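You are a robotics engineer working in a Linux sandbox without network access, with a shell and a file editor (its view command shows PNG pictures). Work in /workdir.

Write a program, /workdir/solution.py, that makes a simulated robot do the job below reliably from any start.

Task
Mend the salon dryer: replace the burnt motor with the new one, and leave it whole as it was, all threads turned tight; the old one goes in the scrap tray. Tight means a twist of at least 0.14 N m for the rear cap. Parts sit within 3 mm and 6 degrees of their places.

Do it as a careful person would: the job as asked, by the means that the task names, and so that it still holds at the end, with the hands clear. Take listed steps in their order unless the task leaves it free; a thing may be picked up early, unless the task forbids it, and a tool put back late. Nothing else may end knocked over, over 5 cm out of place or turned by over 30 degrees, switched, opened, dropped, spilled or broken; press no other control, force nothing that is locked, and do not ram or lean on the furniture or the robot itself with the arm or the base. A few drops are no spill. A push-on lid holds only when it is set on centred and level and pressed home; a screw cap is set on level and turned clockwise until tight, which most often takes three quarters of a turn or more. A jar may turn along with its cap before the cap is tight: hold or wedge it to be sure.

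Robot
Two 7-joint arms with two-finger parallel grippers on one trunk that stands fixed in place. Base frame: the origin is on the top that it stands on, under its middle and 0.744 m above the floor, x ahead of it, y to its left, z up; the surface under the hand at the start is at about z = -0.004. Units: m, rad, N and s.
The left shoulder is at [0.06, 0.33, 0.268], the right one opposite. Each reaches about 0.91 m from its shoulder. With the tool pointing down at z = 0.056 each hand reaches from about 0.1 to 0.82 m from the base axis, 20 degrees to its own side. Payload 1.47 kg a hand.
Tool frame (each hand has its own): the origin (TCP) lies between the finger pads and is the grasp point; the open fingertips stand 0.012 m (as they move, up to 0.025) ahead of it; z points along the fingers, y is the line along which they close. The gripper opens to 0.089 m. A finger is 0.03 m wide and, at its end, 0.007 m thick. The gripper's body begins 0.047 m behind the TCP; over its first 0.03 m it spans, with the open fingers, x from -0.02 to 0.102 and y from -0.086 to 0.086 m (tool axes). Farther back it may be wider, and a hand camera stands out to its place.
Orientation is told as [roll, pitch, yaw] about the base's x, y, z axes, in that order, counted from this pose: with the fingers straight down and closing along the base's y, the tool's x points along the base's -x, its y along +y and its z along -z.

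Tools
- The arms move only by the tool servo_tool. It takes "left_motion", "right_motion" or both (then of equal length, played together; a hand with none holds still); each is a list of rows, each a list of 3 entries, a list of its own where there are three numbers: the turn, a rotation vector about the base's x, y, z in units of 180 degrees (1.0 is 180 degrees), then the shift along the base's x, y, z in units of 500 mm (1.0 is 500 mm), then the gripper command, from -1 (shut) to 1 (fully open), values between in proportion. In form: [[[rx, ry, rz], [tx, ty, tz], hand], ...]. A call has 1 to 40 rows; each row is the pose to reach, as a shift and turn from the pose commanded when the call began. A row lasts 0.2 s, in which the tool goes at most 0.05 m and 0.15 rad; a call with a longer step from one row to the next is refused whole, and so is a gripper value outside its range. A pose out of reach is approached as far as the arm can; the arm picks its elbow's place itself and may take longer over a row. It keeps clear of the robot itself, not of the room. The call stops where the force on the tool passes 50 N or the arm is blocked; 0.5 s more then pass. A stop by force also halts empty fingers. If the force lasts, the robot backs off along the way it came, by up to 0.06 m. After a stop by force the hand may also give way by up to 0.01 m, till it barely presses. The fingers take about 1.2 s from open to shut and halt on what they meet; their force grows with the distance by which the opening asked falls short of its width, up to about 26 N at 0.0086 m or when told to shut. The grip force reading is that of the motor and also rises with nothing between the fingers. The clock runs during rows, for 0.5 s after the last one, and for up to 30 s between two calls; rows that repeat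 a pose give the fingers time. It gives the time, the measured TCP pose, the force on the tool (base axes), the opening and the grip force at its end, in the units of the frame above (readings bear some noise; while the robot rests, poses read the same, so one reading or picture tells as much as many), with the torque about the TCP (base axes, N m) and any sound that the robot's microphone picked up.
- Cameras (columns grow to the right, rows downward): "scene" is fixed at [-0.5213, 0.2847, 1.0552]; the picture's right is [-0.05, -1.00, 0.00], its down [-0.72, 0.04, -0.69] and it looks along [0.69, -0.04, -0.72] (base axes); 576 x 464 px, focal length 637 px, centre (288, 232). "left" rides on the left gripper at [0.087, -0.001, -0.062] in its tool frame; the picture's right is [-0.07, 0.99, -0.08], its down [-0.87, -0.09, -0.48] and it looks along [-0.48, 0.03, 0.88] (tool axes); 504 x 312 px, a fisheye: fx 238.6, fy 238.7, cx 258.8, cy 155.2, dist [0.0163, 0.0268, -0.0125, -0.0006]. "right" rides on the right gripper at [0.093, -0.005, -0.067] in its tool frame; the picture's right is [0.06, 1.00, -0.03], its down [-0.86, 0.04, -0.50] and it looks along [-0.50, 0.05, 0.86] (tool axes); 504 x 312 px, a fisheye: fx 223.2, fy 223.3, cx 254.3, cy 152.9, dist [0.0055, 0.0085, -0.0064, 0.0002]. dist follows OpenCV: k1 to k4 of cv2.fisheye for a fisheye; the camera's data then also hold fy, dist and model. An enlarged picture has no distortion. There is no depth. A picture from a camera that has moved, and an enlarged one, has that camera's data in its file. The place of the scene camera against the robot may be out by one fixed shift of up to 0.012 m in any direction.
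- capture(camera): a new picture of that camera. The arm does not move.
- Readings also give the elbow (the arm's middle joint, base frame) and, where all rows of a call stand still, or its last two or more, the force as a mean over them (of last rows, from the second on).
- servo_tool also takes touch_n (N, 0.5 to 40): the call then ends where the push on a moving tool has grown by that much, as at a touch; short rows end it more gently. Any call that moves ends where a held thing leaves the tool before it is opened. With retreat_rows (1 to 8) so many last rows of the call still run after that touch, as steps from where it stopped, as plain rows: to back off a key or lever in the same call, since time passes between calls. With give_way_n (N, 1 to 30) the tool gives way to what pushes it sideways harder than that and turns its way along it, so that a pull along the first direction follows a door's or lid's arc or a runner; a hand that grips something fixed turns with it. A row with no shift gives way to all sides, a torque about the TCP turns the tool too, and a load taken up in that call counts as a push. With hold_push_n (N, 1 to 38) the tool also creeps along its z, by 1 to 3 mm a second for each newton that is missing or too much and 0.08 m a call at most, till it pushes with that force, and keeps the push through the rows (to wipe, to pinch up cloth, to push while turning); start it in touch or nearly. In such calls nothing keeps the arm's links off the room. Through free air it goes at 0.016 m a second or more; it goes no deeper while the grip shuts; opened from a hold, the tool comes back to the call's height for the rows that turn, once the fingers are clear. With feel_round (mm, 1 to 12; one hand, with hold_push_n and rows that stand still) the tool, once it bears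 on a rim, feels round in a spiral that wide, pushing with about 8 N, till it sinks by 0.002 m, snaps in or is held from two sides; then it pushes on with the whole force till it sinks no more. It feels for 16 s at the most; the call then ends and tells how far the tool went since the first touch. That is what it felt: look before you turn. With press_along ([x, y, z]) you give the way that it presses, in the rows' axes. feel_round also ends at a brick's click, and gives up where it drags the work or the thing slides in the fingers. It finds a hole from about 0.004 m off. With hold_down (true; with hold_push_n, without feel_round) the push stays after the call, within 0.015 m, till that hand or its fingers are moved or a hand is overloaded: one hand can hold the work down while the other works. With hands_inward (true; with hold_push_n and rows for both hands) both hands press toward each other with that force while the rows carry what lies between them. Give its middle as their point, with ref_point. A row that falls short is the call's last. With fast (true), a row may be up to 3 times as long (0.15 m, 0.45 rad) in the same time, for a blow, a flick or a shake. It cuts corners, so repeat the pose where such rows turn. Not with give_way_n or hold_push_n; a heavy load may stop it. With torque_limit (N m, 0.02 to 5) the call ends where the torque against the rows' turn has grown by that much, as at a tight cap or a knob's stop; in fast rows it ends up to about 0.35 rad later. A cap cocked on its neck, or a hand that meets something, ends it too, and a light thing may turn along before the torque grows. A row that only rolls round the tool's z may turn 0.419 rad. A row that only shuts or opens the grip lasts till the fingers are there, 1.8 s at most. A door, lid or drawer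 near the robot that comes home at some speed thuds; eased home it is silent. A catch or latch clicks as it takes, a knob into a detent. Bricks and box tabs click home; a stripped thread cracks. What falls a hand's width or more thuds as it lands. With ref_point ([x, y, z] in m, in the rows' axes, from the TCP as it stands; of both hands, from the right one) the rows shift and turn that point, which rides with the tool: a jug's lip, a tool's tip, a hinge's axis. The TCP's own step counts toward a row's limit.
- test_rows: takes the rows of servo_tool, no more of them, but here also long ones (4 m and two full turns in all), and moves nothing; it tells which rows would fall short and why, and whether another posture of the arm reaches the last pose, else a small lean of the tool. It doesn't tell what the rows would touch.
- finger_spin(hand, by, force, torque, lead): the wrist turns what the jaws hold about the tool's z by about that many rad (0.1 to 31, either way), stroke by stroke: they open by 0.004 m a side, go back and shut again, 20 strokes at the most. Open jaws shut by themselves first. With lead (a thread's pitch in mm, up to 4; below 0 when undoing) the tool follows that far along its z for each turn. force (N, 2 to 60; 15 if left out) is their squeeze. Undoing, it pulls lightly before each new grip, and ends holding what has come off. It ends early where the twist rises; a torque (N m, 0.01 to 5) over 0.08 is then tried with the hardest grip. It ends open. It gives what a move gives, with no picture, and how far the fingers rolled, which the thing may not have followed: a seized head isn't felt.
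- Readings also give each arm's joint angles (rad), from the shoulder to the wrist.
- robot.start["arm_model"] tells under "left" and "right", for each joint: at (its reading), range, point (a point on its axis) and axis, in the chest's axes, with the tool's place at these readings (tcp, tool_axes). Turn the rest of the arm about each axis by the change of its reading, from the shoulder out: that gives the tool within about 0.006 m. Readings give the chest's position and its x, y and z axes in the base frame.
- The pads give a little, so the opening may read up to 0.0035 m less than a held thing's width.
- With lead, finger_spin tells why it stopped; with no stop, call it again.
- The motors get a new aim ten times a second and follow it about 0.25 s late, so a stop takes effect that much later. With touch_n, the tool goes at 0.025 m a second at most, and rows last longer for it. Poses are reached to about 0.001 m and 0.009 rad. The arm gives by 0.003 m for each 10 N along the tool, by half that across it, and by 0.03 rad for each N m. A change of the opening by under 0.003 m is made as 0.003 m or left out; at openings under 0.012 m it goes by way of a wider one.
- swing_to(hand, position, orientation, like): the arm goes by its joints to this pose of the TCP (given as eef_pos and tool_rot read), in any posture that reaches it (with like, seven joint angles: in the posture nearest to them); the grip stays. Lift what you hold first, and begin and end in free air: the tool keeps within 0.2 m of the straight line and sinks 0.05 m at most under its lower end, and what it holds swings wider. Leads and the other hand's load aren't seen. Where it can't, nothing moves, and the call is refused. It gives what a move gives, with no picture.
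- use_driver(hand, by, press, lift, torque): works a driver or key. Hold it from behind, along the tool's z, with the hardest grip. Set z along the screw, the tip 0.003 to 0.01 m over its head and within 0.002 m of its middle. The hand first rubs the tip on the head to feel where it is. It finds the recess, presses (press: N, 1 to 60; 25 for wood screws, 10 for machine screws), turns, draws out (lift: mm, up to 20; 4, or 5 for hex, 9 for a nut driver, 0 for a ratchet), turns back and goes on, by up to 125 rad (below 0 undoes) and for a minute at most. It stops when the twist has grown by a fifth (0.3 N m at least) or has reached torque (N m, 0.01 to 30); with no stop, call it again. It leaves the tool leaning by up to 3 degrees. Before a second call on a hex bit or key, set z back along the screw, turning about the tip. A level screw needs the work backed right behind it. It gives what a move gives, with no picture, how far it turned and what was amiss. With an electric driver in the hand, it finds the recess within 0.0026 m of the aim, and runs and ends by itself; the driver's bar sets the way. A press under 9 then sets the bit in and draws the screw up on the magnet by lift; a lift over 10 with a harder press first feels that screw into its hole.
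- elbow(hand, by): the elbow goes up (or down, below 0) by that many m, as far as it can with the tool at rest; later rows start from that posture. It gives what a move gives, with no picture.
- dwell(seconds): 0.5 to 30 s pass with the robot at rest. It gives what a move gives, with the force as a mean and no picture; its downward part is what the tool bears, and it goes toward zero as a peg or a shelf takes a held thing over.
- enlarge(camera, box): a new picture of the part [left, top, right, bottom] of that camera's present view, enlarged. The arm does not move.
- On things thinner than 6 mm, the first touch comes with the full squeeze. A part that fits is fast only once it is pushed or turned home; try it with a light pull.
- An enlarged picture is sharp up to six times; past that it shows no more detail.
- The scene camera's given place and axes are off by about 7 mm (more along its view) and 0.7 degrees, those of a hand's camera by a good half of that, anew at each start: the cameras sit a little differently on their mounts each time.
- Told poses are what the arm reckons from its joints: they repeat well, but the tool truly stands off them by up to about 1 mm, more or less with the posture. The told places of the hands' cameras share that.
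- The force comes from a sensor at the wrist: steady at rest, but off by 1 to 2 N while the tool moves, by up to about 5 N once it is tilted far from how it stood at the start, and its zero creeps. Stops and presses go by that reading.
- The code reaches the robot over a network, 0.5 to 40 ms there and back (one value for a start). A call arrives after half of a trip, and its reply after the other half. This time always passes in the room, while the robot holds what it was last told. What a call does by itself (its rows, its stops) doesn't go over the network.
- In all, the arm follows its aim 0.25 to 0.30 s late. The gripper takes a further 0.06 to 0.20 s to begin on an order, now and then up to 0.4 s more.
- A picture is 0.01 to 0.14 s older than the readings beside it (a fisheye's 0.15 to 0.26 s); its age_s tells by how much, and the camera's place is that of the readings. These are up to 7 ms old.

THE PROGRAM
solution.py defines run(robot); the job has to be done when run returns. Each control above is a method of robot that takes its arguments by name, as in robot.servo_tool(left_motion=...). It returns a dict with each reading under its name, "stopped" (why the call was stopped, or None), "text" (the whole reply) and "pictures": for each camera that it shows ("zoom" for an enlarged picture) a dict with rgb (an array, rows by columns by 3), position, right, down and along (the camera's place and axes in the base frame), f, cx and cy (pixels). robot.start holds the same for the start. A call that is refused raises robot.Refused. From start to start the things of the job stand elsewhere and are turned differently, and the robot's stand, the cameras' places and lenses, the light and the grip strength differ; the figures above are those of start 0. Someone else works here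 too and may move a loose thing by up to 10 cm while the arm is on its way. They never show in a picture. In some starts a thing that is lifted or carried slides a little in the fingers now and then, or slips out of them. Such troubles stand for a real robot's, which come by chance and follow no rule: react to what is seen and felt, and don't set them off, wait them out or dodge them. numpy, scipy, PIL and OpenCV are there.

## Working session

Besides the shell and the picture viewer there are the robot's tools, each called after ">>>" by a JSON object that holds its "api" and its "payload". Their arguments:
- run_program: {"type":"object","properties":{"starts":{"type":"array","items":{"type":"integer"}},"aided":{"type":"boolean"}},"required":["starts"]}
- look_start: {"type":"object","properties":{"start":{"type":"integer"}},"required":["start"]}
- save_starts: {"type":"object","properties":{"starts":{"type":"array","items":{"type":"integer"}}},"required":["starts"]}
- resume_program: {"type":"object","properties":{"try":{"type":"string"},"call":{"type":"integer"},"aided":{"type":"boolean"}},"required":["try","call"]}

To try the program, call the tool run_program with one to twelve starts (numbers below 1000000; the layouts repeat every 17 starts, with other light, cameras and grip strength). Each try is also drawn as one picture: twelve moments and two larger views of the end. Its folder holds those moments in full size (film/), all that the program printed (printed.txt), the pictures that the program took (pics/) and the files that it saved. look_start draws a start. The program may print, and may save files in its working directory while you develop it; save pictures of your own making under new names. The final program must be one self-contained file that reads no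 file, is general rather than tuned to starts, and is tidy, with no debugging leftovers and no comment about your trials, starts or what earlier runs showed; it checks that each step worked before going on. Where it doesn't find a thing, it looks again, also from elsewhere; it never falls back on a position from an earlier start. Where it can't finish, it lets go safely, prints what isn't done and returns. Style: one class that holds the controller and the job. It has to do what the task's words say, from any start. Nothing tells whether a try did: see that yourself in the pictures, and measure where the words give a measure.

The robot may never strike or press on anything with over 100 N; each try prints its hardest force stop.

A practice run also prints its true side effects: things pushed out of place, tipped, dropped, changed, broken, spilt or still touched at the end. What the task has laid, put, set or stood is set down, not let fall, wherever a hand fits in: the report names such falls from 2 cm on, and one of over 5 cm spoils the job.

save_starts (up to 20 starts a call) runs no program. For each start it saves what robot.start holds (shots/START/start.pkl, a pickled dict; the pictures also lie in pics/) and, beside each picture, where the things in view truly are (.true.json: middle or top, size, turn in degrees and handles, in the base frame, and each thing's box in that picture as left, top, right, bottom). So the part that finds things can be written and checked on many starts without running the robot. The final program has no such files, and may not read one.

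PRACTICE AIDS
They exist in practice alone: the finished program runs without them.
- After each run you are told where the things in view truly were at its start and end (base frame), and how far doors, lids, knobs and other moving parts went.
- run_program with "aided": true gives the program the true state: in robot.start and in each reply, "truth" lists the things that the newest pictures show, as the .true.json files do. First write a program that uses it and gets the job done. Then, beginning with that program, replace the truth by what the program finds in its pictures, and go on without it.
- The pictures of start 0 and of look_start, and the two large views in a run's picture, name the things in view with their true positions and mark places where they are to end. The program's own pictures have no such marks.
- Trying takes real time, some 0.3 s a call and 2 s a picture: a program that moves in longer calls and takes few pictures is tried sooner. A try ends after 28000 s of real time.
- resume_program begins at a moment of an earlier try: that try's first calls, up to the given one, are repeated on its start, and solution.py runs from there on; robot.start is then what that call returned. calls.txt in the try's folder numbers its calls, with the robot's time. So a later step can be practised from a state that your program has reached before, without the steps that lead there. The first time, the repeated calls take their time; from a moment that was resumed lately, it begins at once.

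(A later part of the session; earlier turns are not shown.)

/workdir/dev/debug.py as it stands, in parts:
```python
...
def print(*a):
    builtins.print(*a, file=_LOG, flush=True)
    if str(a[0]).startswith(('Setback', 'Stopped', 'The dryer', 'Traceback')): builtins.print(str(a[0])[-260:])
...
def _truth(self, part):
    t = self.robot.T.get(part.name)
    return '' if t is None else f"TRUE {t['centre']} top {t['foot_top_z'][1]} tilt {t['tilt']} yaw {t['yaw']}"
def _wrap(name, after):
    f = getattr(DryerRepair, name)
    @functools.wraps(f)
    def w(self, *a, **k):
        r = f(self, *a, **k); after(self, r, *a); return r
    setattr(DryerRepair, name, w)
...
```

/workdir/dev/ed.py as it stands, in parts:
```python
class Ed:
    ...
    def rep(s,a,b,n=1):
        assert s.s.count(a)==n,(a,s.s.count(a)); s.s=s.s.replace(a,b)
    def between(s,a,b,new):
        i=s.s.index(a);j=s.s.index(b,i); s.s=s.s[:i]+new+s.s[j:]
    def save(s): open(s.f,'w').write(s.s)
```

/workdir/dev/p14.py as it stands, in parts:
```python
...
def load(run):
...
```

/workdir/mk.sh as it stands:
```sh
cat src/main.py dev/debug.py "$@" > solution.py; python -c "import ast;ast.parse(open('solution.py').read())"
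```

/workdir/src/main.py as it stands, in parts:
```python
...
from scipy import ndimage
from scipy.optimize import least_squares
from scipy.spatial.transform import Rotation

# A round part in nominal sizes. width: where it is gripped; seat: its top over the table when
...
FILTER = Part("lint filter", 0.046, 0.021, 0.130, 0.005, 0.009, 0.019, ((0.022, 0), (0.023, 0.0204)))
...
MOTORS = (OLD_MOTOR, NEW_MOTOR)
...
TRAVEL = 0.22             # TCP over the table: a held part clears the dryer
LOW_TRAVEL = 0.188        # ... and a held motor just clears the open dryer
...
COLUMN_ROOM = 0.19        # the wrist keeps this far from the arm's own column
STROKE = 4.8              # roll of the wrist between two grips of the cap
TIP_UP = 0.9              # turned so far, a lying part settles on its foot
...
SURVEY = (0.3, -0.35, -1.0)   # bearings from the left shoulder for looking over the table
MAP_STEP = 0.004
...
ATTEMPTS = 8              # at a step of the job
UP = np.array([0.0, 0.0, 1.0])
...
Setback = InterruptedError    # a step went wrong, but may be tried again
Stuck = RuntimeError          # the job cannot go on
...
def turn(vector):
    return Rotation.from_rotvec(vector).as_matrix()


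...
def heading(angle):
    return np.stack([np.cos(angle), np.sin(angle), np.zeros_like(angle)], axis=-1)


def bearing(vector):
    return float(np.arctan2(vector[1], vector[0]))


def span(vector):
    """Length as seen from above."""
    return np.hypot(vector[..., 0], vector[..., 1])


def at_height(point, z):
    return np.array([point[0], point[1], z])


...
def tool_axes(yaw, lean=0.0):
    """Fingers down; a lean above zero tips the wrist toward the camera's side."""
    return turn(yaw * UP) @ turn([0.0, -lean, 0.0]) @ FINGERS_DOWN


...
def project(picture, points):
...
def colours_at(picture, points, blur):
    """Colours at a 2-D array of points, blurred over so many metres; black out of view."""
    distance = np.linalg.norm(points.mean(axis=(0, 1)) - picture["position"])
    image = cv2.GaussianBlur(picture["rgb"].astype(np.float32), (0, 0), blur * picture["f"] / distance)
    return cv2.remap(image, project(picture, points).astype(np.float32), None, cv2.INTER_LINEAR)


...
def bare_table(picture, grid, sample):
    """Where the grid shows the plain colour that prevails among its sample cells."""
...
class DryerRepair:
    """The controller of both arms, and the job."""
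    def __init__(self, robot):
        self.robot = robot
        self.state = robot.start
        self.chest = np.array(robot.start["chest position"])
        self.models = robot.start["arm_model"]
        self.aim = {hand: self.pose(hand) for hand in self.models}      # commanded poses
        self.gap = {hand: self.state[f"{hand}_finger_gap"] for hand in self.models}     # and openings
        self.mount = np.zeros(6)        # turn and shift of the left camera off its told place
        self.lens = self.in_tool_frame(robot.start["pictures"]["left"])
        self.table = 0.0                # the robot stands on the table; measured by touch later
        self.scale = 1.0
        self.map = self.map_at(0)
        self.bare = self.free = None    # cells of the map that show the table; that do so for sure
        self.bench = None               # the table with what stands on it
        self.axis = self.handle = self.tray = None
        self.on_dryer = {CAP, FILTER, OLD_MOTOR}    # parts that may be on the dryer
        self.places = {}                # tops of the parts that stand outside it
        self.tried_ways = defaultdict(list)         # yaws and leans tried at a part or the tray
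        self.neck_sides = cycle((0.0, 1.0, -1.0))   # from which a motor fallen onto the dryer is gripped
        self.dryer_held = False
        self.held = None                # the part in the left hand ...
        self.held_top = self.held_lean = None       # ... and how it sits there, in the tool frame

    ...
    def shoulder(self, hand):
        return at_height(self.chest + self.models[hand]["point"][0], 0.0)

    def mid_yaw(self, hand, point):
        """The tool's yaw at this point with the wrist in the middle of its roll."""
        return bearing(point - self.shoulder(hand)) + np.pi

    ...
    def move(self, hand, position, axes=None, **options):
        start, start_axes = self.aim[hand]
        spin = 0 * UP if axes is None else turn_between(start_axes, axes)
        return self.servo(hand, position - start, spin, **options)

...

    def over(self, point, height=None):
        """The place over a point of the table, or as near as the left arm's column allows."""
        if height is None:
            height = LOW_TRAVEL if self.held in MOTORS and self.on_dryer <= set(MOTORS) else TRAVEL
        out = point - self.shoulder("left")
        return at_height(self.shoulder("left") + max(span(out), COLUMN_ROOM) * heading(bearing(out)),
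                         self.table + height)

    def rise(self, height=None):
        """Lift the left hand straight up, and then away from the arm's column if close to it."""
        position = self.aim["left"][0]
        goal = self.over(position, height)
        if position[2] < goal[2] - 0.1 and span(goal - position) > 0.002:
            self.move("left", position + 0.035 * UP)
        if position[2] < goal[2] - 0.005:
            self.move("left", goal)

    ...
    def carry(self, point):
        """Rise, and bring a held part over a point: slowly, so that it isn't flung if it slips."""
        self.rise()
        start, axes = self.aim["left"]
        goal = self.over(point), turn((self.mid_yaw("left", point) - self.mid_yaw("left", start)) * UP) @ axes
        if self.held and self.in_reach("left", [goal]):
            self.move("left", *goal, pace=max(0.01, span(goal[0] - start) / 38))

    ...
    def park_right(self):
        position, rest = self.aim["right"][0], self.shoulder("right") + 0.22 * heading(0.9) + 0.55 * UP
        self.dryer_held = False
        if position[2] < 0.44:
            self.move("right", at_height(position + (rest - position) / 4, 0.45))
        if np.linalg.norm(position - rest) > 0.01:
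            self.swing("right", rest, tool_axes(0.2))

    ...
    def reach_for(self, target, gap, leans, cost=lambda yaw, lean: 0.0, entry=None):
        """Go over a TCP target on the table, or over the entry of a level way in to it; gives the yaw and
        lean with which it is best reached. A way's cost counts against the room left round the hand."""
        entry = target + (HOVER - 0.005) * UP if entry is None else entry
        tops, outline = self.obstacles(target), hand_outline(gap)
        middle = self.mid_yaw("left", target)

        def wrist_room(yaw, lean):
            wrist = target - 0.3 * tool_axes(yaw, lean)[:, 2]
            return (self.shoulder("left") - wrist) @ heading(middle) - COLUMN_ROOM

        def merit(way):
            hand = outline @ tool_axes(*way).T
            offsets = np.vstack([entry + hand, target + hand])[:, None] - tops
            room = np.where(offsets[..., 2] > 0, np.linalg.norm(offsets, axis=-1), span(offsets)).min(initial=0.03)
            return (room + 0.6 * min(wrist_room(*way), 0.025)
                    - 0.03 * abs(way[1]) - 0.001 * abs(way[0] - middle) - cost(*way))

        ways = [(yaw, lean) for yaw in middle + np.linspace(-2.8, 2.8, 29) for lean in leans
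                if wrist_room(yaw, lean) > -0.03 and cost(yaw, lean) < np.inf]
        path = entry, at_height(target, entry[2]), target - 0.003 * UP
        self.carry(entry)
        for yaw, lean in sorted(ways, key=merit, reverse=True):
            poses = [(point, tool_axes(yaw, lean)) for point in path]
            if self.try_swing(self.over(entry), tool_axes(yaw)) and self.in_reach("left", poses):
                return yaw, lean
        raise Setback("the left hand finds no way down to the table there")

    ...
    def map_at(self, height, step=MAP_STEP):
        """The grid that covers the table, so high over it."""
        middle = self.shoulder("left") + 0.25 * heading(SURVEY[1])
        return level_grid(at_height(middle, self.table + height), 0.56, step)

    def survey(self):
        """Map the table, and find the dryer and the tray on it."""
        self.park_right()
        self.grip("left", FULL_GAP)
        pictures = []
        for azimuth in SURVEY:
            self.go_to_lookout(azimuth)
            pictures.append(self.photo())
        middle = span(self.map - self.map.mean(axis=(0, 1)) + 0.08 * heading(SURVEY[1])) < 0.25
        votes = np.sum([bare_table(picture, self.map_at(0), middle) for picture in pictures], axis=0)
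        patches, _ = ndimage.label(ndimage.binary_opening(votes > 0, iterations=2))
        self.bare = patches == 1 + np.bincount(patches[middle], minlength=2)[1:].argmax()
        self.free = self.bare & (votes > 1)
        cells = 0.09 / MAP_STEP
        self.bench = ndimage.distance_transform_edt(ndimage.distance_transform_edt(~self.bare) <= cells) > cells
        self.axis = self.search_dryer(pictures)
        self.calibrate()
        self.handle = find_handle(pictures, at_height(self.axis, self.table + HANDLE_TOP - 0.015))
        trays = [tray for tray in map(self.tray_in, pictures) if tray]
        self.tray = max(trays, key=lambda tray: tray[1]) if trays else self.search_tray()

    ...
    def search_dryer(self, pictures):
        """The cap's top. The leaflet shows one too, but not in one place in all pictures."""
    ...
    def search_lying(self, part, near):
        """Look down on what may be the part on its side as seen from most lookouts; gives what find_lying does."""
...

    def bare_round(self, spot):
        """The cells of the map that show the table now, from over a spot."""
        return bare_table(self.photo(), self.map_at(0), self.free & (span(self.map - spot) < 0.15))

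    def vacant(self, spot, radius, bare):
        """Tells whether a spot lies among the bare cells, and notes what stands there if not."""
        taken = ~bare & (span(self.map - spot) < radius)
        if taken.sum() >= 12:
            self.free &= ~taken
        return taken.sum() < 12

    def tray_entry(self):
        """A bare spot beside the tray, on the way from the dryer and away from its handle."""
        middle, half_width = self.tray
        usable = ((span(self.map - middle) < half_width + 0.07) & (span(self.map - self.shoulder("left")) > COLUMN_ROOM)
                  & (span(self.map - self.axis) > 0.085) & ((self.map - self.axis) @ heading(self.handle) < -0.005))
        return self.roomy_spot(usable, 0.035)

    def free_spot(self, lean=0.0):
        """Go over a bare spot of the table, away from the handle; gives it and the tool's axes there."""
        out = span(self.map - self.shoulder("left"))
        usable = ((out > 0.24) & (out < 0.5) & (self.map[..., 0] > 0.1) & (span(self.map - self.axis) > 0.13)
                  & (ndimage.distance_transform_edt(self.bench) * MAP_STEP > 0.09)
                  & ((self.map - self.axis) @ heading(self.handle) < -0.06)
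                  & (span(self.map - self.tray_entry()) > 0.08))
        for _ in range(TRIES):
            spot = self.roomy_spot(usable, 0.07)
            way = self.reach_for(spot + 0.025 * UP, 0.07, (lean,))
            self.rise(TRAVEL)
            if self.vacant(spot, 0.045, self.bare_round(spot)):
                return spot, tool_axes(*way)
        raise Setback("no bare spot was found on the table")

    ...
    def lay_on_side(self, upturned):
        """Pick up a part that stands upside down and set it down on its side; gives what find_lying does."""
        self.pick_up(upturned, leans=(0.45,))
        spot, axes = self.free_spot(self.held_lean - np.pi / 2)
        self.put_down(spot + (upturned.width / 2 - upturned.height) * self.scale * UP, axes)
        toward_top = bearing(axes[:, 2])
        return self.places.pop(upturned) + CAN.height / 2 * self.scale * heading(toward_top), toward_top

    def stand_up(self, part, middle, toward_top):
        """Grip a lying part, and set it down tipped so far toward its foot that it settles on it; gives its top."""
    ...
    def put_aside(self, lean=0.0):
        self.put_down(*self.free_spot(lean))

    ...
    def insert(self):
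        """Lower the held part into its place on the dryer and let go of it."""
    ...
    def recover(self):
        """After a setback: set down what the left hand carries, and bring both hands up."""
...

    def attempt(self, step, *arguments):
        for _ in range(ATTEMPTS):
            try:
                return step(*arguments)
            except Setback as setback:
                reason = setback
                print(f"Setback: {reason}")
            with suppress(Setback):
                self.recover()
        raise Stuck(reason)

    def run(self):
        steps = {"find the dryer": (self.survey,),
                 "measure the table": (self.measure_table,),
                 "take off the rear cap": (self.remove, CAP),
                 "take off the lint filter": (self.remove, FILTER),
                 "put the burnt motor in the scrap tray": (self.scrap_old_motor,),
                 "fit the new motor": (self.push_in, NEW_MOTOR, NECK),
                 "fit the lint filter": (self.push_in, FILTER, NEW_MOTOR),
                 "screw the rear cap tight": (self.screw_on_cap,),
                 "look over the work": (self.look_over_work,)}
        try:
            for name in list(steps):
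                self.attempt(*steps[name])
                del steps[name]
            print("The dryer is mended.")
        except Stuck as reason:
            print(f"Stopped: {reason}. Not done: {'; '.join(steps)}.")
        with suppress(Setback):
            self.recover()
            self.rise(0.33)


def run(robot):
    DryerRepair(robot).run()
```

View /workdir/runs/062_start169/film.png

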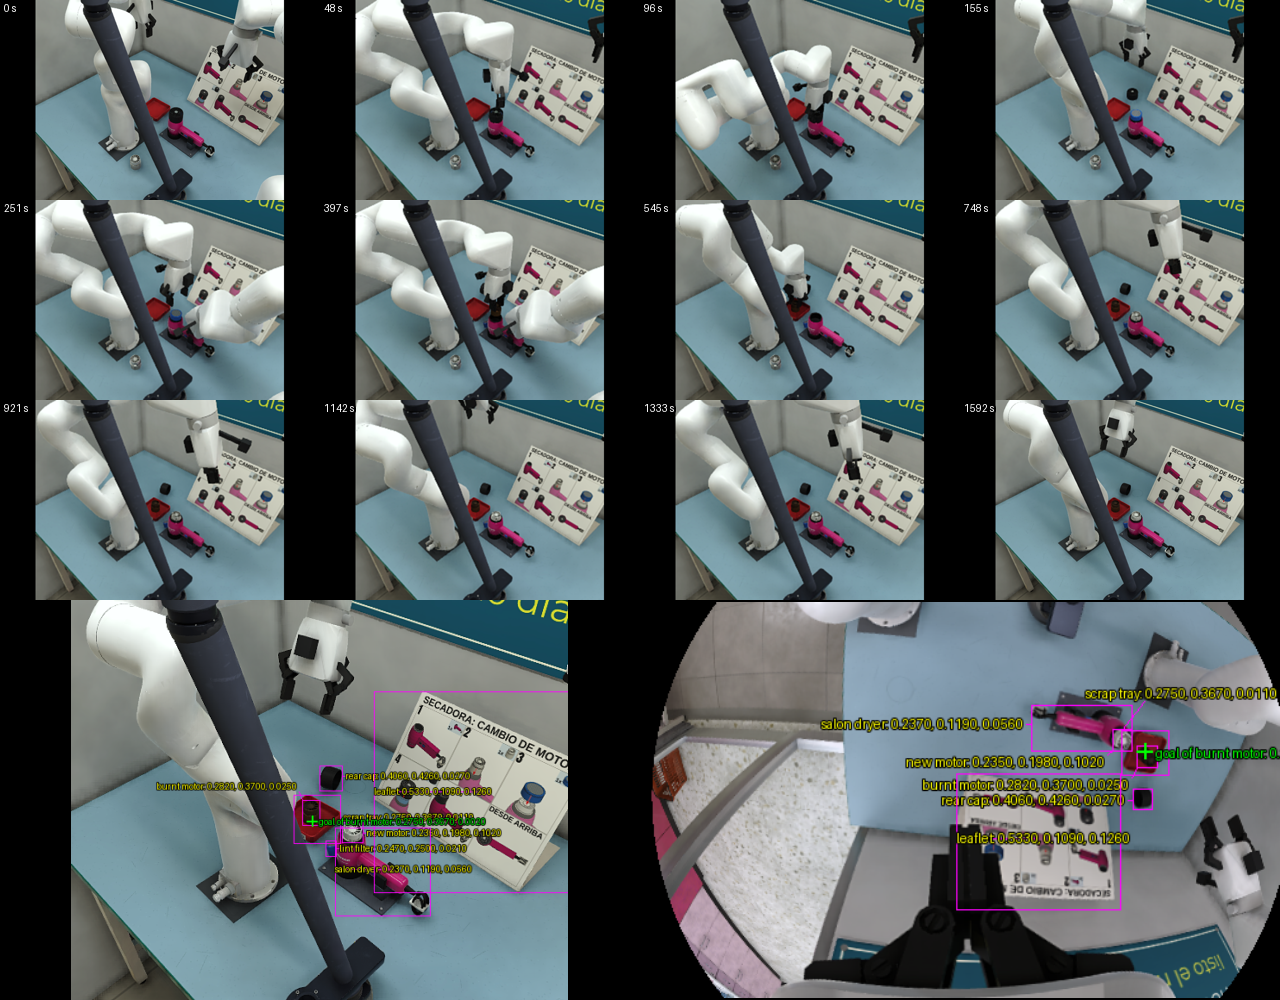

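```bash
cd /workdir && grep -n -E "Setback|REACH|LYING|STOOD|LAID|force|leant|TABLE|CALIB" runs/062_start169/log.txt | cut -c1-330 | head -40; sed -n 228,256p runs/062_start163/log.txt | cut -c1-250; ls dev
```

```text
20:CALIB [0.2341 0.1987 0.1377] [-0.0002  0.0013 -0.0005  0.0031 -0.0009  0.0007] TRUE [0.234, 0.199, 0.119] top 0.137 tilt 0 yaw 88.0
22:REACH [0.4108 0.3803 0.026 ] [0. 0.]
27:TABLE -0.0013 1.017 handle -89.0 tray (array([0.2788, 0.3663, 0.023 ]), np.float64(0.05400000000000005))
54:REACH [0.4108 0.3803 0.0237] [0. 0.]
62:REACH [0.4108 0.3803 0.0333] [0.   0.45]
79:REACH [0.4813 0.3788 0.0333] [1.2  0.45]
90:REACH [0.4028 0.4443 0.0237] [-1.6    -1.1208]
96:LAID (array([0.4069, 0.4306, 0.0272]), -1.2782639133404037) TRUE [0.406, 0.426, 0.027] top 0.063 tilt 90 yaw 17.0
139:REACH [0.3028 0.5123 0.0237] [0. 0.]
149:REACH [0.3028 0.5123 0.0251] [0.   0.45]
158:  186 341.1 l carry<reach_for<free_spot p[492.2 429.  218.6] r[-0.002, -0.454, -2.902] F[0.0, -0.1, -0.1] Tz0.01 g0.0464 the left wrist leant on something, up to 33 N stops so far: 1 stopped in row 23 (left hand): the arm was blocked (hand on something outside); the commanded pose is now the measured one
159:Setback: stopped in row 23 (left hand): the arm was blocked (hand on something outside); the commanded pose is now the measured one
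160:  188 342.0 l carry<reach_for<free_spot p[491.3 429.  219. ] r[-0.006, -0.457, -2.897] F[-0.1, -0.1, -0.1] Tz0.01 g0.0464 the left wrist leant on something, up to 51 N hardest press of base, trunk or arm so far: 51 N stops so far: 2 stopped in row 2 (left hand): the arm was blocked (hand on something outside); the commanded 
161:  189 343.2 l lower<recover<<module> p[492.7 429.5 212.5] r[-0.005, -0.45, -2.897] F[0.3, -0.3, 0.1] Tz-0.01 g0.0464 the left wrist leant on something, up to 38 N hardest press of base, trunk or arm so far: 51 N stops so far: 3 stopped in row 3 (left hand): the arm was blocked; the commanded pose is now the measured one
162:  190 345.3 r swing<hold_dryer<take_off p[232.5 113.7 396.5] r[0.45, 0.0, -0.241] F[-0.4, 0.1, 0.0] Tz-0.02 g0.0 the left wrist leant on something, up to 4 N hardest press of base, trunk or arm so far: 51 N stops so far: 3
163:  191 357.1 r move_clear<hold_dryer<take_off p[232.5 113.6 116.6] r[0.449, 0.0, -0.241] F[-0.4, 0.3, 0.0] Tz-0.03 g0.0 the left wrist leant on something, up to 7 N hardest press of base, trunk or arm so far: 51 N stops so far: 3
164:  192 359.8 r lower<hold_dryer<take_off p[233.4 113.3  98.5] r[0.449, 0.0, -0.241] F[-0.5, 0.3, 0.1] Tz-0.03 g0.0 the left wrist leant on something, up to 7 N hardest press of base, trunk or arm so far: 51 N stops so far: 3 TOUCH
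165:  193 361.8 r hold_dryer<take_off<scrap_old_motor p[233.5 113.4  98.4] r[0.45, 0.0, -0.241] F[-1.1, -1.4, 4.0] Tz-0.02 g0.0 the left wrist leant on something, up to 6 N hardest press of base, trunk or arm so far: 51 N stops so far: 3
166:  194 363.8 r hold_dryer<take_off<scrap_old_motor p[233.5 113.6  98.4] r[0.452, 0.0, -0.241] F[-2.4, -4.5, 10.1] Tz-0.02 g0.0 the left wrist leant on something, up to 6 N hardest press of base, trunk or arm so far: 51 N stops so far: 3
167:  195 364.6 l rise<carry<go_over p[492.7 429.8 219.1] r[-0.005, -0.45, -2.897] F[0.1, 0.0, -0.1] Tz0.0 g0.0464 the left wrist leant on something, up to 6 N hardest press of base, trunk or arm so far: 51 N stops so far: 3
184:REACH [0.5108 0.4203 0.0237] [0. 0.]
199:REACH [0.5108 0.4203 0.0524] [0. 0.]
210:REACH [0.4028 0.5363 0.0237] [0. 0.]
219:REACH [0.4028 0.5363 0.0524] [0.   0.45]
228:  262 485.1 l carry<reach_for<free_spot p[491.  439.8 187.1] r[-0.009, -0.457, -2.881] F[0.1, -0.5, -0.7] Tz-0.03 g0.0372 the left wrist leant on something, up to 61 N hardest press of base, trunk or arm so far: 58 N stops so far: 4 stopped in row 16 (left hand): the arm was blocked (hand on something outside); the commanded
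229:Setback: stopped in row 16 (left hand): the arm was blocked (hand on something outside); the commanded pose is now the measured one
230:  264 486.1 l carry<reach_for<free_spot p[490.2 439.9 187.6] r[-0.012, -0.463, -2.874] F[0.2, -0.4, -0.9] Tz-0.02 g0.0372 the left wrist leant on something, up to 65 N hardest press of base, trunk or arm so far: 62 N stops so far: 5 stopped in row 3 (left hand): the arm was blocked (hand on something outside); the commanded 
231:  265 487.4 l lower<recover<<module> p[488.8 439.9 177.7] r[-0.012, -0.468, -2.876] F[0.4, -0.3, -0.7] Tz-0.02 g0.0372 the left wrist leant on something, up to 23 N hardest press of base, trunk or arm so far: 62 N stops so far: 6 stopped in row 4 (left hand): the arm was blocked; the commanded pose is now the measured one
232:  266 489.1 l grip<lookouts<search_tray p[490.7 440.6 179. ] r[-0.012, -0.459, -2.876] F[-0.2, -0.2, -0.6] Tz0.0 g0.0888 the left wrist leant on something, up to 24 N heard: thud hardest press of base, trunk or arm so far: 62 N stops so far: 6
238:REACH [0.4037 0.5365 0.0524] [0. 0.]
247:REACH [0.516  0.4279 0.0524] [-0.4  0. ]
258:REACH [0.2808 0.3693 0.0564] [0. 0.]
277:REACH [0.0139 0.1962 0.0524] [0.  0.3]
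318:REACH [0.304  0.5126 0.0251] [0. 0.]
402:LYING None TRUE [0.247, 0.25, 0.021] top 0.047 tilt 36 yaw -75.0
475:Setback: the lint filter is not to be found on the table
561:LYING None TRUE [0.247, 0.25, 0.021] top 0.047 tilt 36 yaw -75.0
588:REACH [0.2768 0.3663 0.0251] [0.   0.45]
599:REACH [0.2768 0.3665 0.0251] [-0.8   0.45]
608:REACH [0.2767 0.3665 0.0251] [0.8  0.45]
  271 503.2 l swing<try_swing<reach_for p[370.5 368.5 179.3] r[0.0, -0.002, 1.865] F[-0.6, 0.3, -0.3] Tz0.0 g0.036
REACH [0.3708 0.3683 0.0165] [-1.4    -1.1208]
  273 504.0 l rise<free_spot<lay_on_side p[370.4 368.  211.3] r[0.0, -0.002, 1.867] F[-0.4, 0.5, -0.3] Tz0.0 g0.036
Setback: no bare spot was found on the table
  277 513.5 l carry<reach_for<free_spot p[146.7 708.5 179.3] r[0.002, -0.004, 3.086] F[-0.4, -0.1, -0.3] Tz0.0 g0.036
  278 515.7 l swing<try_swing<reach_for p[146.8 708.2 179.7] r[0.0, 0.0, -1.801] F[-0.6, 0.2, -0.5] Tz-0.01 g0.036
REACH [0.1468 0.7083 0.0165] [0. 0.]
  280 516.5 l rise<free_spot<put_aside p[146.8 707.2 211.3] r[0.0, 0.0, -1.799] F[-0.5, 0.1, 0.1] Tz-0.01 g0.036
  284 521.7 l carry<reach_for<free_spot p[315.2 756.4 179.5] r[0.0, -0.002, -2.112] F[-0.6, 0.3, -0.3] Tz0.0 g0.036
  285 522.6 l swing<try_swing<reach_for p[314.8 756.2 179.4] r[0.0, -0.002, -2.112] F[-0.5, 0.4, -0.4] Tz0.0 g0.036
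REACH [0.3148 0.7563 0.0165] [0. 0.]
  287 523.6 l rise<free_spot<put_aside p[315.  756.3 212. ] r[-0.002, -0.002, -2.112] F[-0.5, 0.0, 0.3] Tz0.0 g0.0175 heard: thud stopped in row 1 (left hand): the held thing left the tool; the commanded pose is now the measured one
  288 524.9 l grip<recover<<module> p[315.1 756.3 211.8] r[-0.002, -0.002, -2.112] F[-0.6, 0.0, 0.4] Tz0.0 g0.0333
  289 526.6 l grip<lookouts<search_tray p[315.1 756.3 211.8] r[-0.002, -0.002, -2.112] F[-0.6, -0.1, 0.3] Tz0.0 g0.0888
  290 527.8 l rise<go_to_lookout<lookouts p[314.4 756.1 321.3] r[-0.002, 0.0, -2.112] F[-0.6, 0.1, -0.1] Tz0.0 g0.0888
  291 529.6 l swing<try_swing<go_to_lookout p[365.4 424.1 419.9] r[-0.004, 0.3, -2.84] F[-0.5, 0.1, 0.7] Tz0.0 g0.0888
  294 532.0 l grip<open_round<pick_up p[365.7 424.6 419.8] r[-0.002, 0.3, -2.838] F[-0.5, 0.0, 0.6] Tz0.0 g0.0528
   open burnt motor TRUE [0.348, 0.809, 0.013] top 0.035 tilt 0 yaw -109.0
  295 534.6 l swing<try_swing<reach_for p[468.8 597.9 210.9] r[0.0, -0.004, -2.559] F[-0.4, 0.2, 0.7] Tz-0.01 g0.0528
REACH [0.4687 0.5974 0.0445] [0. 0.]
SIGHT burnt motor [0.4687 0.5974 0.0355] -> None TRUE [0.348, 0.809, 0.013] top 0.035 tilt 0 yaw -109.0
  299 537.1 l grip<lookouts<search_standing p[468.8 597.4 211.1] r[0.0, -0.004, -2.559] F[-0.4, 0.2, 0.6] Tz-0.01 g0.0888
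  300 538.2 l rise<go_to_lookout<lookouts p[468.4 597.6 321.6] r[0.0, -0.002, -2.559] F[-0.6, -0.3, 0.0] Tz-0.01 g0.0888
  301 539.8 l swing<try_swing<go_to_lookout p[365.6 424.1 419.7] r[-0.007, 0.304, -2.847] F[-0.7, 0.1, 0.2] Tz-0.01 g0.0888
SIGHT burnt motor [0.3468 0.8043 0.0355] -> [0.348  0.8101 0.0355] TRUE [0.348, 0.809, 0.013] top 0.035 tilt 0 yaw -109.0
  306 543.4 l grip<open_round<pick_up p[365.8 424.5 419.9] r[-0.005, 0.302, -2.845] F[-0.5, 0.0, 0.2] Tz-0.01 g0.0528
   open burnt motor TRUE [0.348, 0.809, 0.013] top 0.035 tilt 0 yaw -109.0
  307 545.3 l swing<try_swing<reach_for p[380.3 757.8 258.4] r[0.007, 0.044, -1.873] F[-1.7, -0.9, 0.7] Tz0.01 g0.0528 stops so far: 1, the hardest at 256 N stopped (left hand): the force on the tool passed its limit at 256 N (the readings are from a
Setback: stopped (left hand): the force on the tool passed its limit at 256 N (the readings are from after the stop); the commanded pose is now the measured one
debug.py
ed.py
grille.pkl
latch.py
mkresume.py
p1.py
p10.py
p11.py
p12.py
p13.py
p14.py
p15.py
p16.py
p17.py
p2.py
p20.py
p21.py
p22.py
p23.py
p24.py
p25.py
p26.py
p27.py
p28.py
p3.py
p30.py
p31.py
p32.py
p33.py
p34.py
p35.py
p4.py
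p5.py
p6.py
p7.py
p8.py
p9.py
short.py
sum.sh
up_filter.png
x1.py
x2.py
x3.py
x4.py
x5.py
x6.py
x_cups.py
x_cups2.py
x_drop.py
x_flip.py
x_lay.py
x_neck.py
x_topple.py
x_topple2.py
x_walls.py
xbase.py
```

```bash
cd /workdir && ls runs | awk -F_ '{print $1}' | uniq -c | tail -22; ls runs/05[2-5]*/pics.pkl | tr '\n' ' '; df -h . | tail -1; cat dev/x_walls.py | head -30
```

```text
      6 041
      4 042
      1 043
      1 044
      1 045
      1 046
      8 047
     11 048
     12 049
     11 050
      2 051
      1 052
      1 053
     12 054
     11 055
     12 056
      8 057
     12 058
      6 059
      6 060
      6 061
      6 062
runs/054_start220/pics.pkl runs/054_start222/pics.pkl runs/054_start223/pics.pkl runs/054_start224/pics.pkl runs/054_start225/pics.pkl runs/054_start226/pics.pkl runs/054_start227/pics.pkl runs/054_start228/pics.pkl runs/054_start229/pics.pkl runs/054_start230/pics.pkl runs/054_start239/pics.pkl runs/054_start256/pics.pkl runs/055_start231/pics.pkl runs/055_start232/pics.pkl runs/055_start233/pics.pkl runs/055_start234/pics.pkl runs/055_start236/pics.pkl runs/055_start237/pics.pkl runs/055_start238/pics.pkl runs/055_start240/pics.pkl runs/055_start251/pics.pkl runs/055_start256/pics.pkl runs/055_start273/pics.pkl /dev/vda        252G   23G   59G  28% /

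def run(robot):
    s = DryerRepair(Spy(robot)); s.park_right(); res = []
    for az in (0.9, 0.3, -1.15):
        s.go_to_lookout(az); p = s.aim['left'][0]
        for d in ((az, az + 0.9) if az > 0.5 else (az,)):
            try: t = s.move('left', p + 0.07 * heading(d), touch_n=5)
            except Setback as e: t = str(e)[:60]
            res.append((az, round(d, 1), t, round(float(span(s.aim['left'][0] - p)), 3))); s.move('left', p)
    builtins.print([r for r in res if r[2]])
```

```bash
cd /workdir && cat > dev/p40.py <<'EOF'
import sys, glob, pickle, re
sys.path.insert(0,'src')
from main import *
import main
from PIL import Image
out={}
for f in sorted(glob.glob('runs/05[45]_*/pics.pkl'))+sorted(glob.glob('runs/062_*/pics.pkl')):
    st=int(re.search(r'start(\d+)',f).group(1))
    P=pickle.load(open(f,'rb'))
    out[f.split('/')[1]]=[p['pic'] for p in P[:3]]
pickle.dump(out,open('dev/surveys.pkl','wb'))
print({k:int(k.split('start')[1])%17 for k in out})
EOF
python dev/p40.py; ls shots | head -3
```

```text
{'054_start220': 16, '054_start222': 1, '054_start223': 2, '054_start224': 3, '054_start225': 4, '054_start226': 5, '054_start227': 6, '054_start228': 7, '054_start229': 8, '054_start230': 9, '054_start239': 1, '054_start256': 1, '055_start231': 10, '055_start232': 11, '055_start233': 12, '055_start234': 13, '055_start236': 15, '055_start237': 16, '055_start238': 0, '055_start240': 2, '055_start251': 13, '055_start256': 1, '055_start273': 1, '062_start155': 2, '062_start156': 3, '062_start158': 5, '062_start163': 10, '062_start167': 14, '062_start169': 16}
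0
1
10
```

```bash
cd /workdir && cat > dev/p41.py <<'EOF'
import sys, glob, pickle, re
sys.path.insert(0,'src')
from main import *
import main
from PIL import Image
S=pickle.load(open('dev/surveys.pkl','rb'))
start=pickle.load(open('shots/0/start.pkl','rb'))
class R: pass
r=R(); r.start=start
tiles=[];seen=set()
for k in sorted(S,key=lambda k:(int(k.split('start')[1])%17,k),reverse=True):
    lay=int(k.split('start')[1])%17
    if lay in seen: continue
    seen.add(lay)
    s=DryerRepair(r); pictures=S[k]
    middle = span(s.map - s.map.mean(axis=(0, 1)) + 0.08 * heading(SURVEY[1])) < 0.25
    votes = np.sum([bare_table(p, s.map_at(0), middle) for p in pictures], axis=0)
    patches, _ = ndimage.label(ndimage.binary_opening(votes > 0, iterations=2))
    bare = patches == 1 + np.bincount(patches[middle], minlength=2)[1:].argmax()
    cells = 0.09 / MAP_STEP
    bench = ndimage.distance_transform_edt(ndimage.distance_transform_edt(~bare) <= cells) > cells
    img=colours_at(pictures[0],s.map_at(0),0.001).clip(0,255).astype(np.uint8).copy()
    e=lambda m: m&~ndimage.binary_erosion(m)
    img[e(bare)]=(0,0,255); img[e(bench)]=(0,255,0)
    hull=cv2.fillConvexPoly(np.zeros(bare.shape,np.uint8),cv2.convexHull(np.argwhere(bare)[:,::-1].astype(np.int32)),1)>0
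    img[e(hull)]=(255,255,0)
    d=span(s.map-s.shoulder('left'))
    for rr in (0.02,0.5): img[np.abs(d-rr)<0.002]=(255,0,0)
    img=np.ascontiguousarray(img[::-1,::-1]); cv2.putText(img,f'{lay} {k}',(3,12),0,0.4,(255,255,255))
    tiles.append(img)
tiles=tiles[::-1]
while len(tiles)%5: tiles.append(tiles[0]*0)
Image.fromarray(np.vstack([np.hstack(tiles[i:i+5]) for i in range(0,len(tiles),5)])).save('/tmp/benches.png')
EOF
python dev/p41.py
```

```text
(no output)
```

View /tmp/benches.png

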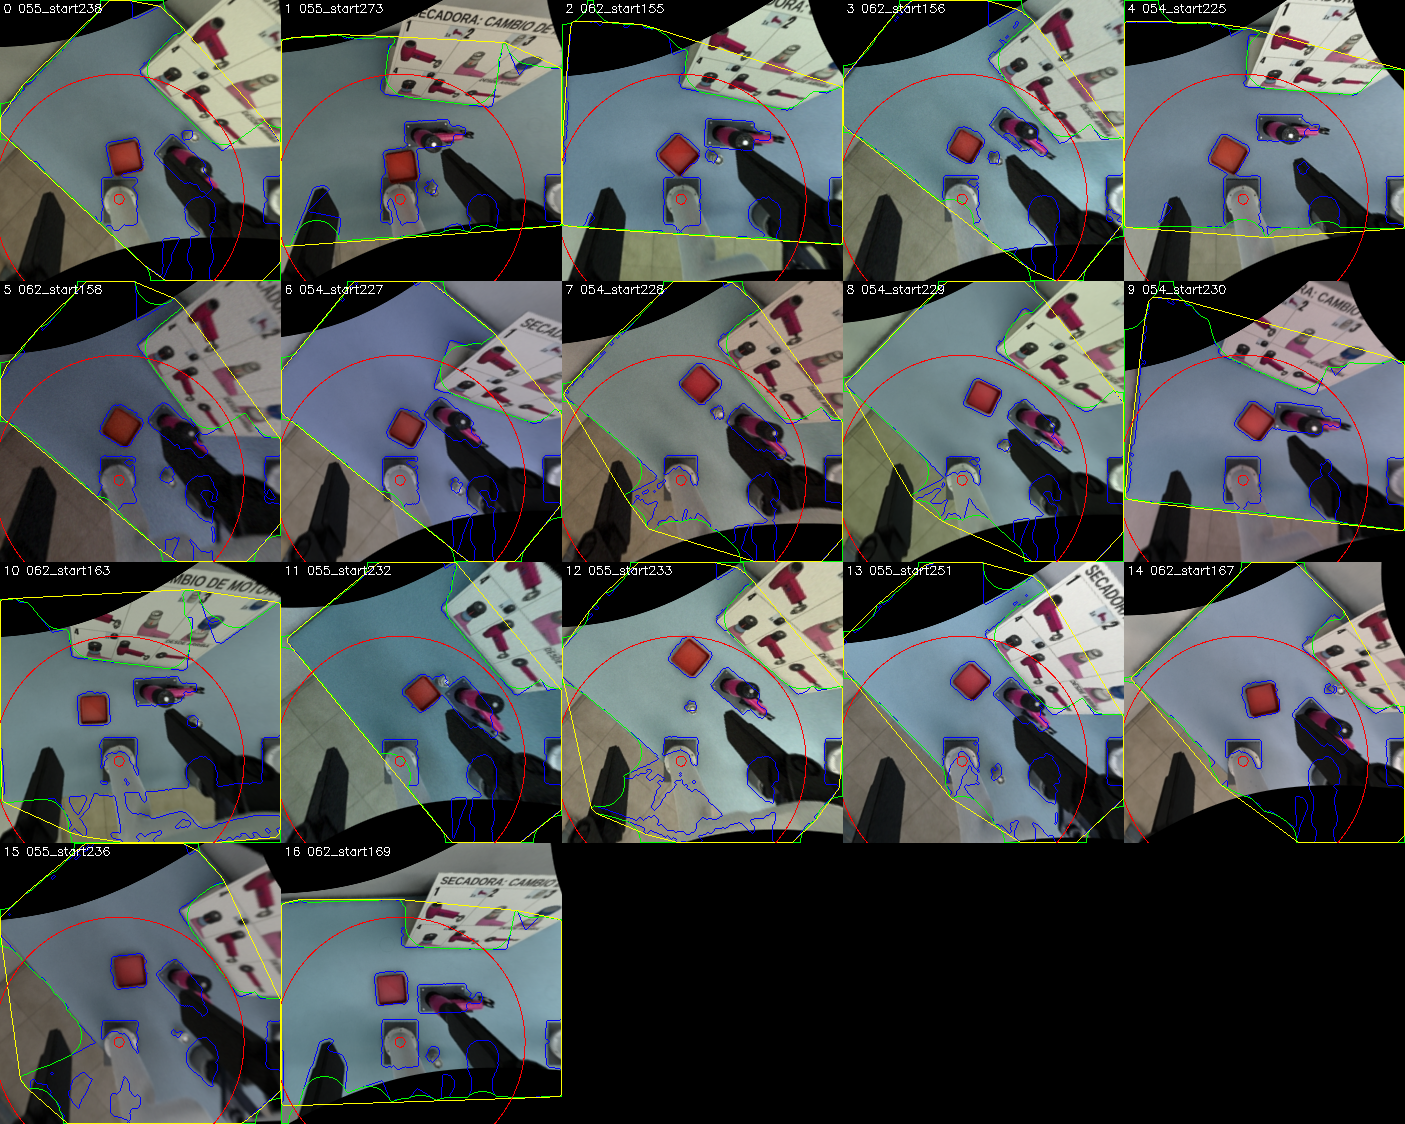

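```bash
cd /workdir && cat > /tmp/e1.py <<'EOF'
import sys; sys.path.insert(0,'dev')
from ed import Ed
e=Ed()
e.rep("from scipy.optimize import least_squares\n","from scipy.optimize import least_squares\nfrom scipy.spatial import ConvexHull\n")
e.rep("STROKE = 4.8 ", """WALL_ROOM = 0.135         # a hand that swings keeps this far from any wall
SWEEP = 0.45              # round the left shoulder, the arm's own space
STROKE = 4.8 """)
e.rep("""        self.axis = self.handle = self.tray = None
""","""        self.walls = self.walls_round(False)
        self.axis = self.handle = self.tray = None
""")
e.between("    def over(self, point, height=None):","    def rise(self",'''    def walls_round(self, cells):
        """Normals and offsets of the nearest walls that there can be round these cells of the map."""
        return ConvexHull(self.map[cells | (span(self.map - self.shoulder("left")) < SWEEP), :2]).equations

    def wall_room(self, points):
        return -(points[..., :2] @ self.walls[:, :2].T + self.walls[:, 2]).max(axis=-1)

    def over(self, point, height=None):
        """The place over a point of the table, or as near as the left arm's column and the walls allow."""
        if height is None:
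            height = LOW_TRAVEL if self.held in MOTORS and self.on_dryer <= set(MOTORS) else TRAVEL
        out = point - self.shoulder("left")
        radii = np.arange(max(span(out), COLUMN_ROOM), COLUMN_ROOM - MAP_STEP, -MAP_STEP)
        inward = self.shoulder("left") + np.outer(radii, heading(bearing(out)))
        return at_height(inward[np.argmax(self.wall_room(inward) > WALL_ROOM)], self.table + height)

''')
e.rep('''"""Lift the left hand straight up, and then away from the arm's column if close to it."""''','''"""Lift the left hand straight up, and then away from the arm's column or a wall if close to it."""''')
e.rep('''        goal = self.over(point), turn((self.mid_yaw("left", point) - self.mid_yaw("left", start)) * UP) @ axes
''','''        yaw = bearing(axes[:, 1]) - np.pi / 2 + self.mid_yaw("left", point) - self.mid_yaw("left", start)
        goal = self.over(point), tool_axes(yaw)
''')
e.rep('''                if wrist_room(yaw, lean) > -0.03 and cost(yaw, lean) < np.inf]
''','''                if wrist_room(yaw, lean) > -0.03 and cost(yaw, lean) < np.inf
                and self.wall_room(target + outline @ tool_axes(yaw, lean).T).min() > 0.01]
''')
e.rep('''        self.axis = self.search_dryer(pictures)
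''','''        self.walls = self.walls_round(self.bare)
        self.axis = self.search_dryer(pictures)
''')
e.rep('''                  & (span(self.map - self.tray_entry()) > 0.08))
''','''                  & (span(self.map - self.tray_entry()) > 0.08) & (self.wall_room(self.map) > WALL_ROOM))
''')
e.between("    def attempt(self, step, *arguments):","    def run(self):",'''    def attempt(self, step, *arguments):
        reason = None
        for _ in range(ATTEMPTS):
            try:
                if reason:
                    self.recover()
                return step(*arguments)
            except Setback as setback:
                reason = setback
                print(f"Setback: {reason}")
        raise Stuck(reason)

''')
e.save()
EOF
cat dev/ed.py; python /tmp/e1.py && diff src/v12.py src/main.py; cat dev/x_flip.py; cat dev/x_drop.py
```

```text
class Ed:
    def __init__(s,f='/workdir/src/main.py'): s.f=f;s.s=open(f).read()
    def rep(s,a,b,n=1):
        assert s.s.count(a)==n,(a,s.s.count(a)); s.s=s.s.replace(a,b)
    def between(s,a,b,new):
        i=s.s.index(a);j=s.s.index(b,i); s.s=s.s[:i]+new+s.s[j:]
    def save(s): open(s.f,'w').write(s.s)
13a14
> from scipy.spatial import ConvexHull
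47a49,50
> WALL_ROOM = 0.135         # a hand that swings keeps this far from any wall
> SWEEP = 0.45              # round the left shoulder, the arm's own space
383a387
>         self.walls = self.walls_round(False)
456a461,467
>     def walls_round(self, cells):
>         """Normals and offsets of the nearest walls that there can be round these cells of the map."""
>         return ConvexHull(self.map[cells | (span(self.map - self.shoulder("left")) < SWEEP), :2]).equations
> 
>     def wall_room(self, points):
>         return -(points[..., :2] @ self.walls[:, :2].T + self.walls[:, 2]).max(axis=-1)
> 
458c469
<         """The place over a point of the table, or as near as the left arm's column allows."""
---
>         """The place over a point of the table, or as near as the left arm's column and the walls allow."""
462,463c473,475
<         return at_height(self.shoulder("left") + max(span(out), COLUMN_ROOM) * heading(bearing(out)),
<                          self.table + height)
---
>         radii = np.arange(max(span(out), COLUMN_ROOM), COLUMN_ROOM - MAP_STEP, -MAP_STEP)
>         inward = self.shoulder("left") + np.outer(radii, heading(bearing(out)))
>         return at_height(inward[np.argmax(self.wall_room(inward) > WALL_ROOM)], self.table + height)
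466c478
<         """Lift the left hand straight up, and then away from the arm's column if close to it."""
---
>         """Lift the left hand straight up, and then away from the arm's column or a wall if close to it."""
510c522,523
<         goal = self.over(point), turn((self.mid_yaw("left", point) - self.mid_yaw("left", start)) * UP) @ axes
---
>         yaw = bearing(axes[:, 1]) - np.pi / 2 + self.mid_yaw("left", point) - self.mid_yaw("left", start)
>         goal = self.over(point), tool_axes(yaw)
575c588,589
<                 if wrist_room(yaw, lean) > -0.03 and cost(yaw, lean) < np.inf]
---
>                 if wrist_room(yaw, lean) > -0.03 and cost(yaw, lean) < np.inf
>                 and self.wall_room(target + outline @ tool_axes(yaw, lean).T).min() > 0.01]
648a663
>         self.walls = self.walls_round(self.bare)
802c817
<                   & (span(self.map - self.tray_entry()) > 0.08))
---
>                   & (span(self.map - self.tray_entry()) > 0.08) & (self.wall_room(self.map) > WALL_ROOM))
1207a1223
>         reason = None
1209a1226,1227
>                 if reason:
>                     self.recover()
1214,1215d1231
<             with suppress(Setback):
<                 self.recover()

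def flip(self, part):
    global TIP_UP
    self.held = part._replace(height=0.036)
    self.put_aside(min(self.held_lean, 0) * 0 + max(self.held_lean, -0.05) - 1.25)
    self.on_dryer.discard(part)
    self.places.pop(part, None)
    near = self.places.pop(part._replace(height=0.036))
    lying = self.search_lying(part, near)
    if not lying: raise Setback('flip failed')
    keep, TIP_UP = TIP_UP, 1.42
    rf = self.reach_for
    self.reach_for = lambda t, g, leans, *a: rf(t, g, (0.3,) if len(leans) > 1 else leans, *a)
    try: self.places[part] = self.stand_up(part, lying[0], lying[1] + np.pi)
    finally: TIP_UP = keep; del self.reach_for
    raise Setback('flipped on purpose')
DONE = set()
def _after(s, r, p):
    if p in MOTORS and p not in DONE:
        DONE.add(p); s.park_right(); flip(s, p)
_pd = DryerRepair.put_down
DryerRepair.put_down = lambda s, spot, axes: _pd(s, spot + (0.016 * UP if TIP_UP > 1 else 0), axes)
_wrap('take_off', lambda s, r, p: r and _after(s, r, p))
_wrap('pick_up', _after)

DONE = set()
_carry = DryerRepair.carry
def carry(s, point):
    p = s.held
    if p in MOTORS and p not in DONE:
        DONE.add(p); rng = np.random.default_rng(int(s.axis[0] * 1e7) + len(DONE))
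        start = s.aim['left'][0]; f = max(0, rng.uniform(-0.15, 1.0))
        _carry(s, start + f * (point - start))
        s.grip('left', 0.046); s.grip('left', 0.0)
        s.robot.capture(camera='left'); s.robot.capture(camera='right')
        t = s.robot.T[p.name]; d = np.array(t['centre']) - s.axis
        builtins.print(f"DROP {p.name} at {span(s.aim['left'][0] - s.axis):.3f} -> r {span(d):.3f} z {t['centre'][2] - s.table:.3f} tilt {t['tilt']}")
        raise Setback('let go')
    _carry(s, point)
DryerRepair.carry = carry
_push = DryerRepair.push_in
def push_in(s, part, b):
    if part is FILTER: raise Stuck('test over, both motors done')
    _push(s, part, b)
DryerRepair.push_in = push_in
```

```bash
cd /workdir && python - <<'EOF'
import pickle,numpy as np,sys,cv2
sys.path.insert(0,'src')
from main import *
from PIL import Image
P=pickle.load(open('runs/062_start163/pics.pkl','rb'))
T=[]
for p in P:
    if 'bare_round' in p['who']:
        im=p['pic']['rgb'].copy()
        c=at_height(p['pose'][0],p['table'])
        for q in project(p['pic'],c+0.045*heading(np.arange(32)*np.pi/16)): cv2.circle(im,tuple(int(v) for v in q),1,(255,255,0))
        cv2.putText(im,f"{p['n']} {p['held'][0]} {p['held'][2]}",(3,12),0,0.5,(255,0,0))
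        T.append(im[:,80:430])
T=T[:12]
Image.fromarray(np.vstack([np.hstack(T[i:i+4]) for i in range(0,12,4)])).save('/tmp/a.png')
EOF
```

```text
(no output)
```

View /tmp/a.png

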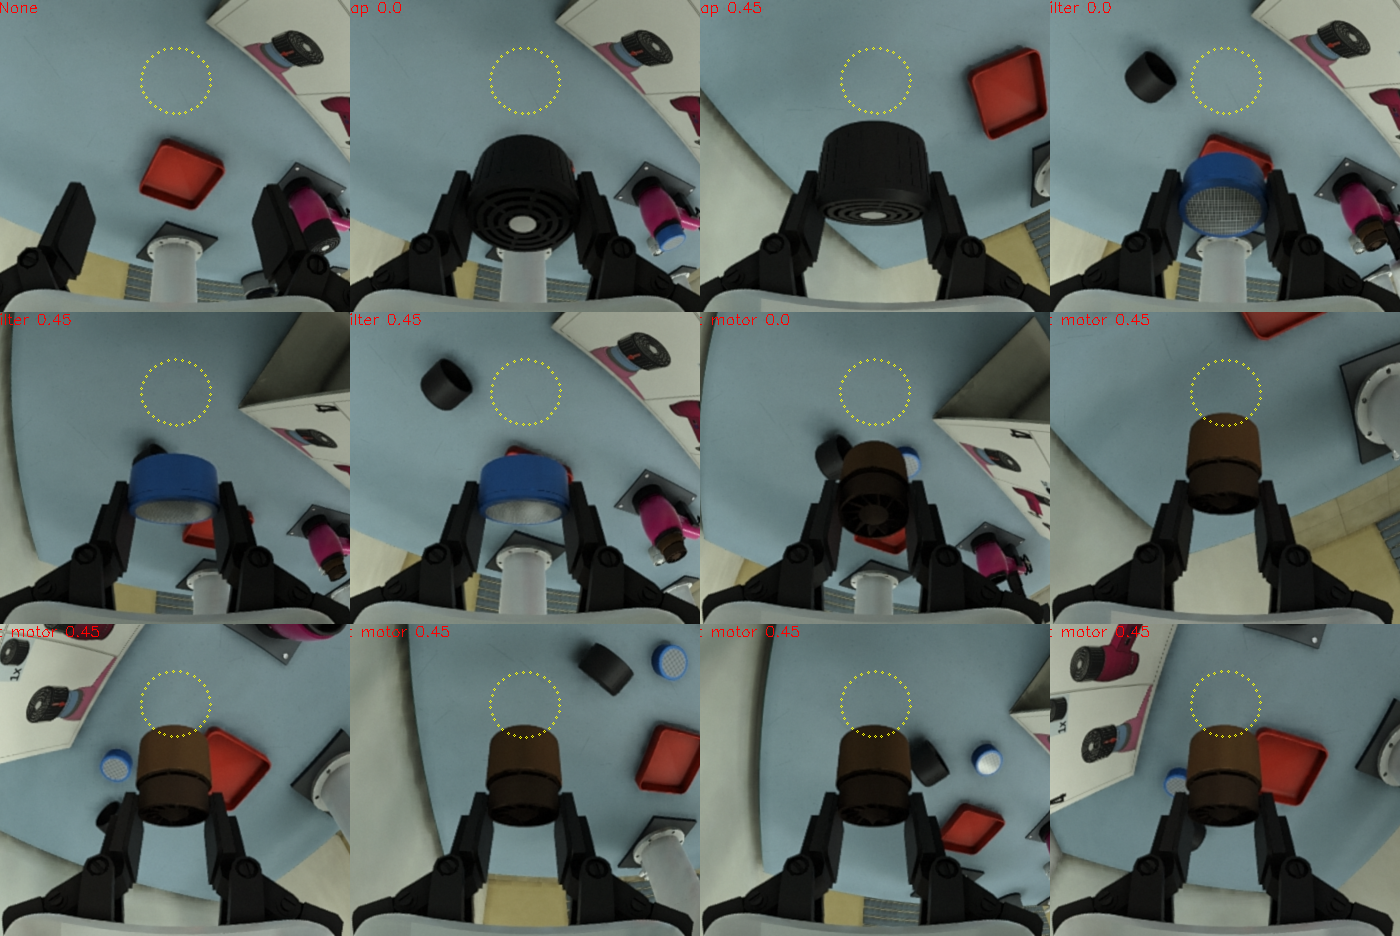

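```bash
cd /workdir && cat > /tmp/e2.py <<'EOF'
import sys; sys.path.insert(0,'dev')
from ed import Ed
e=Ed()
e.rep('''            way = self.reach_for(spot + 0.025 * UP, 0.07, (lean,))
            self.rise(TRAVEL)
            if self.vacant(spot, 0.045, self.bare_round(spot)):
                return spot, tool_axes(*way)
''','''            yaw, _ = self.reach_for(spot + 0.025 * UP, 0.07, (lean,))
            step_back = 0.06 * max(self.held_lean, 0) * heading(yaw)        # a leaning part hides the spot
            self.move("left", self.over(spot + step_back, TRAVEL))
            if self.vacant(spot, 0.045, self.bare_round(spot)):
                return spot, tool_axes(yaw, lean)
''')
e.rep("self.held_top = self.held_lean = None       # ...","self.held_top, self.held_lean = None, 0.0   # ...")
e.save()
EOF
python /tmp/e2.py
cat > dev/x_flip.py <<'EOF'

def flip(s, part):
    global TIP_UP
    s.put_aside(s.held_lean); s.park_right()
    c, b = s.lay_on_side(part)
    lying = s.search_lying(part, c)
    if not lying: raise Setback('flip failed')
    keep, TIP_UP = TIP_UP, 1.42
    rf = s.reach_for; pd = s.put_down
    s.reach_for = lambda t, g, leans, *a: rf(t, g, (0.3,) if len(leans) > 1 else leans, *a)
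    s.put_down = lambda spot, axes: pd(spot + 0.016 * UP, axes)
    try: s.stand_up(part, lying[0], lying[1] + np.pi)
    finally: TIP_UP = keep; del s.reach_for, s.put_down
    s.robot.capture(camera='left')
    raise Setback(f'flipped on purpose: {_truth(s, part)}')
DONE = set()
def _after(s, r, p):
    if p in MOTORS and p not in DONE:
        DONE.add(p); flip(s, p)
_wrap('take_off', lambda s, r, p: r and _after(s, r, p))
_wrap('pick_up', _after)
_wrap('lay_on_side', lambda s, r, p: print('LAID', r, _truth(s, p)))
_push = DryerRepair.push_in
def push_in(s, part, b):
    if part is FILTER: raise Stuck('test over, both motors done')
    _push(s, part, b)
DryerRepair.push_in = push_in
ATTEMPTS = 5
EOF
sh mk.sh dev/x_flip.py; awk 'length>120' src/main.py
```

```text
(no output)
```

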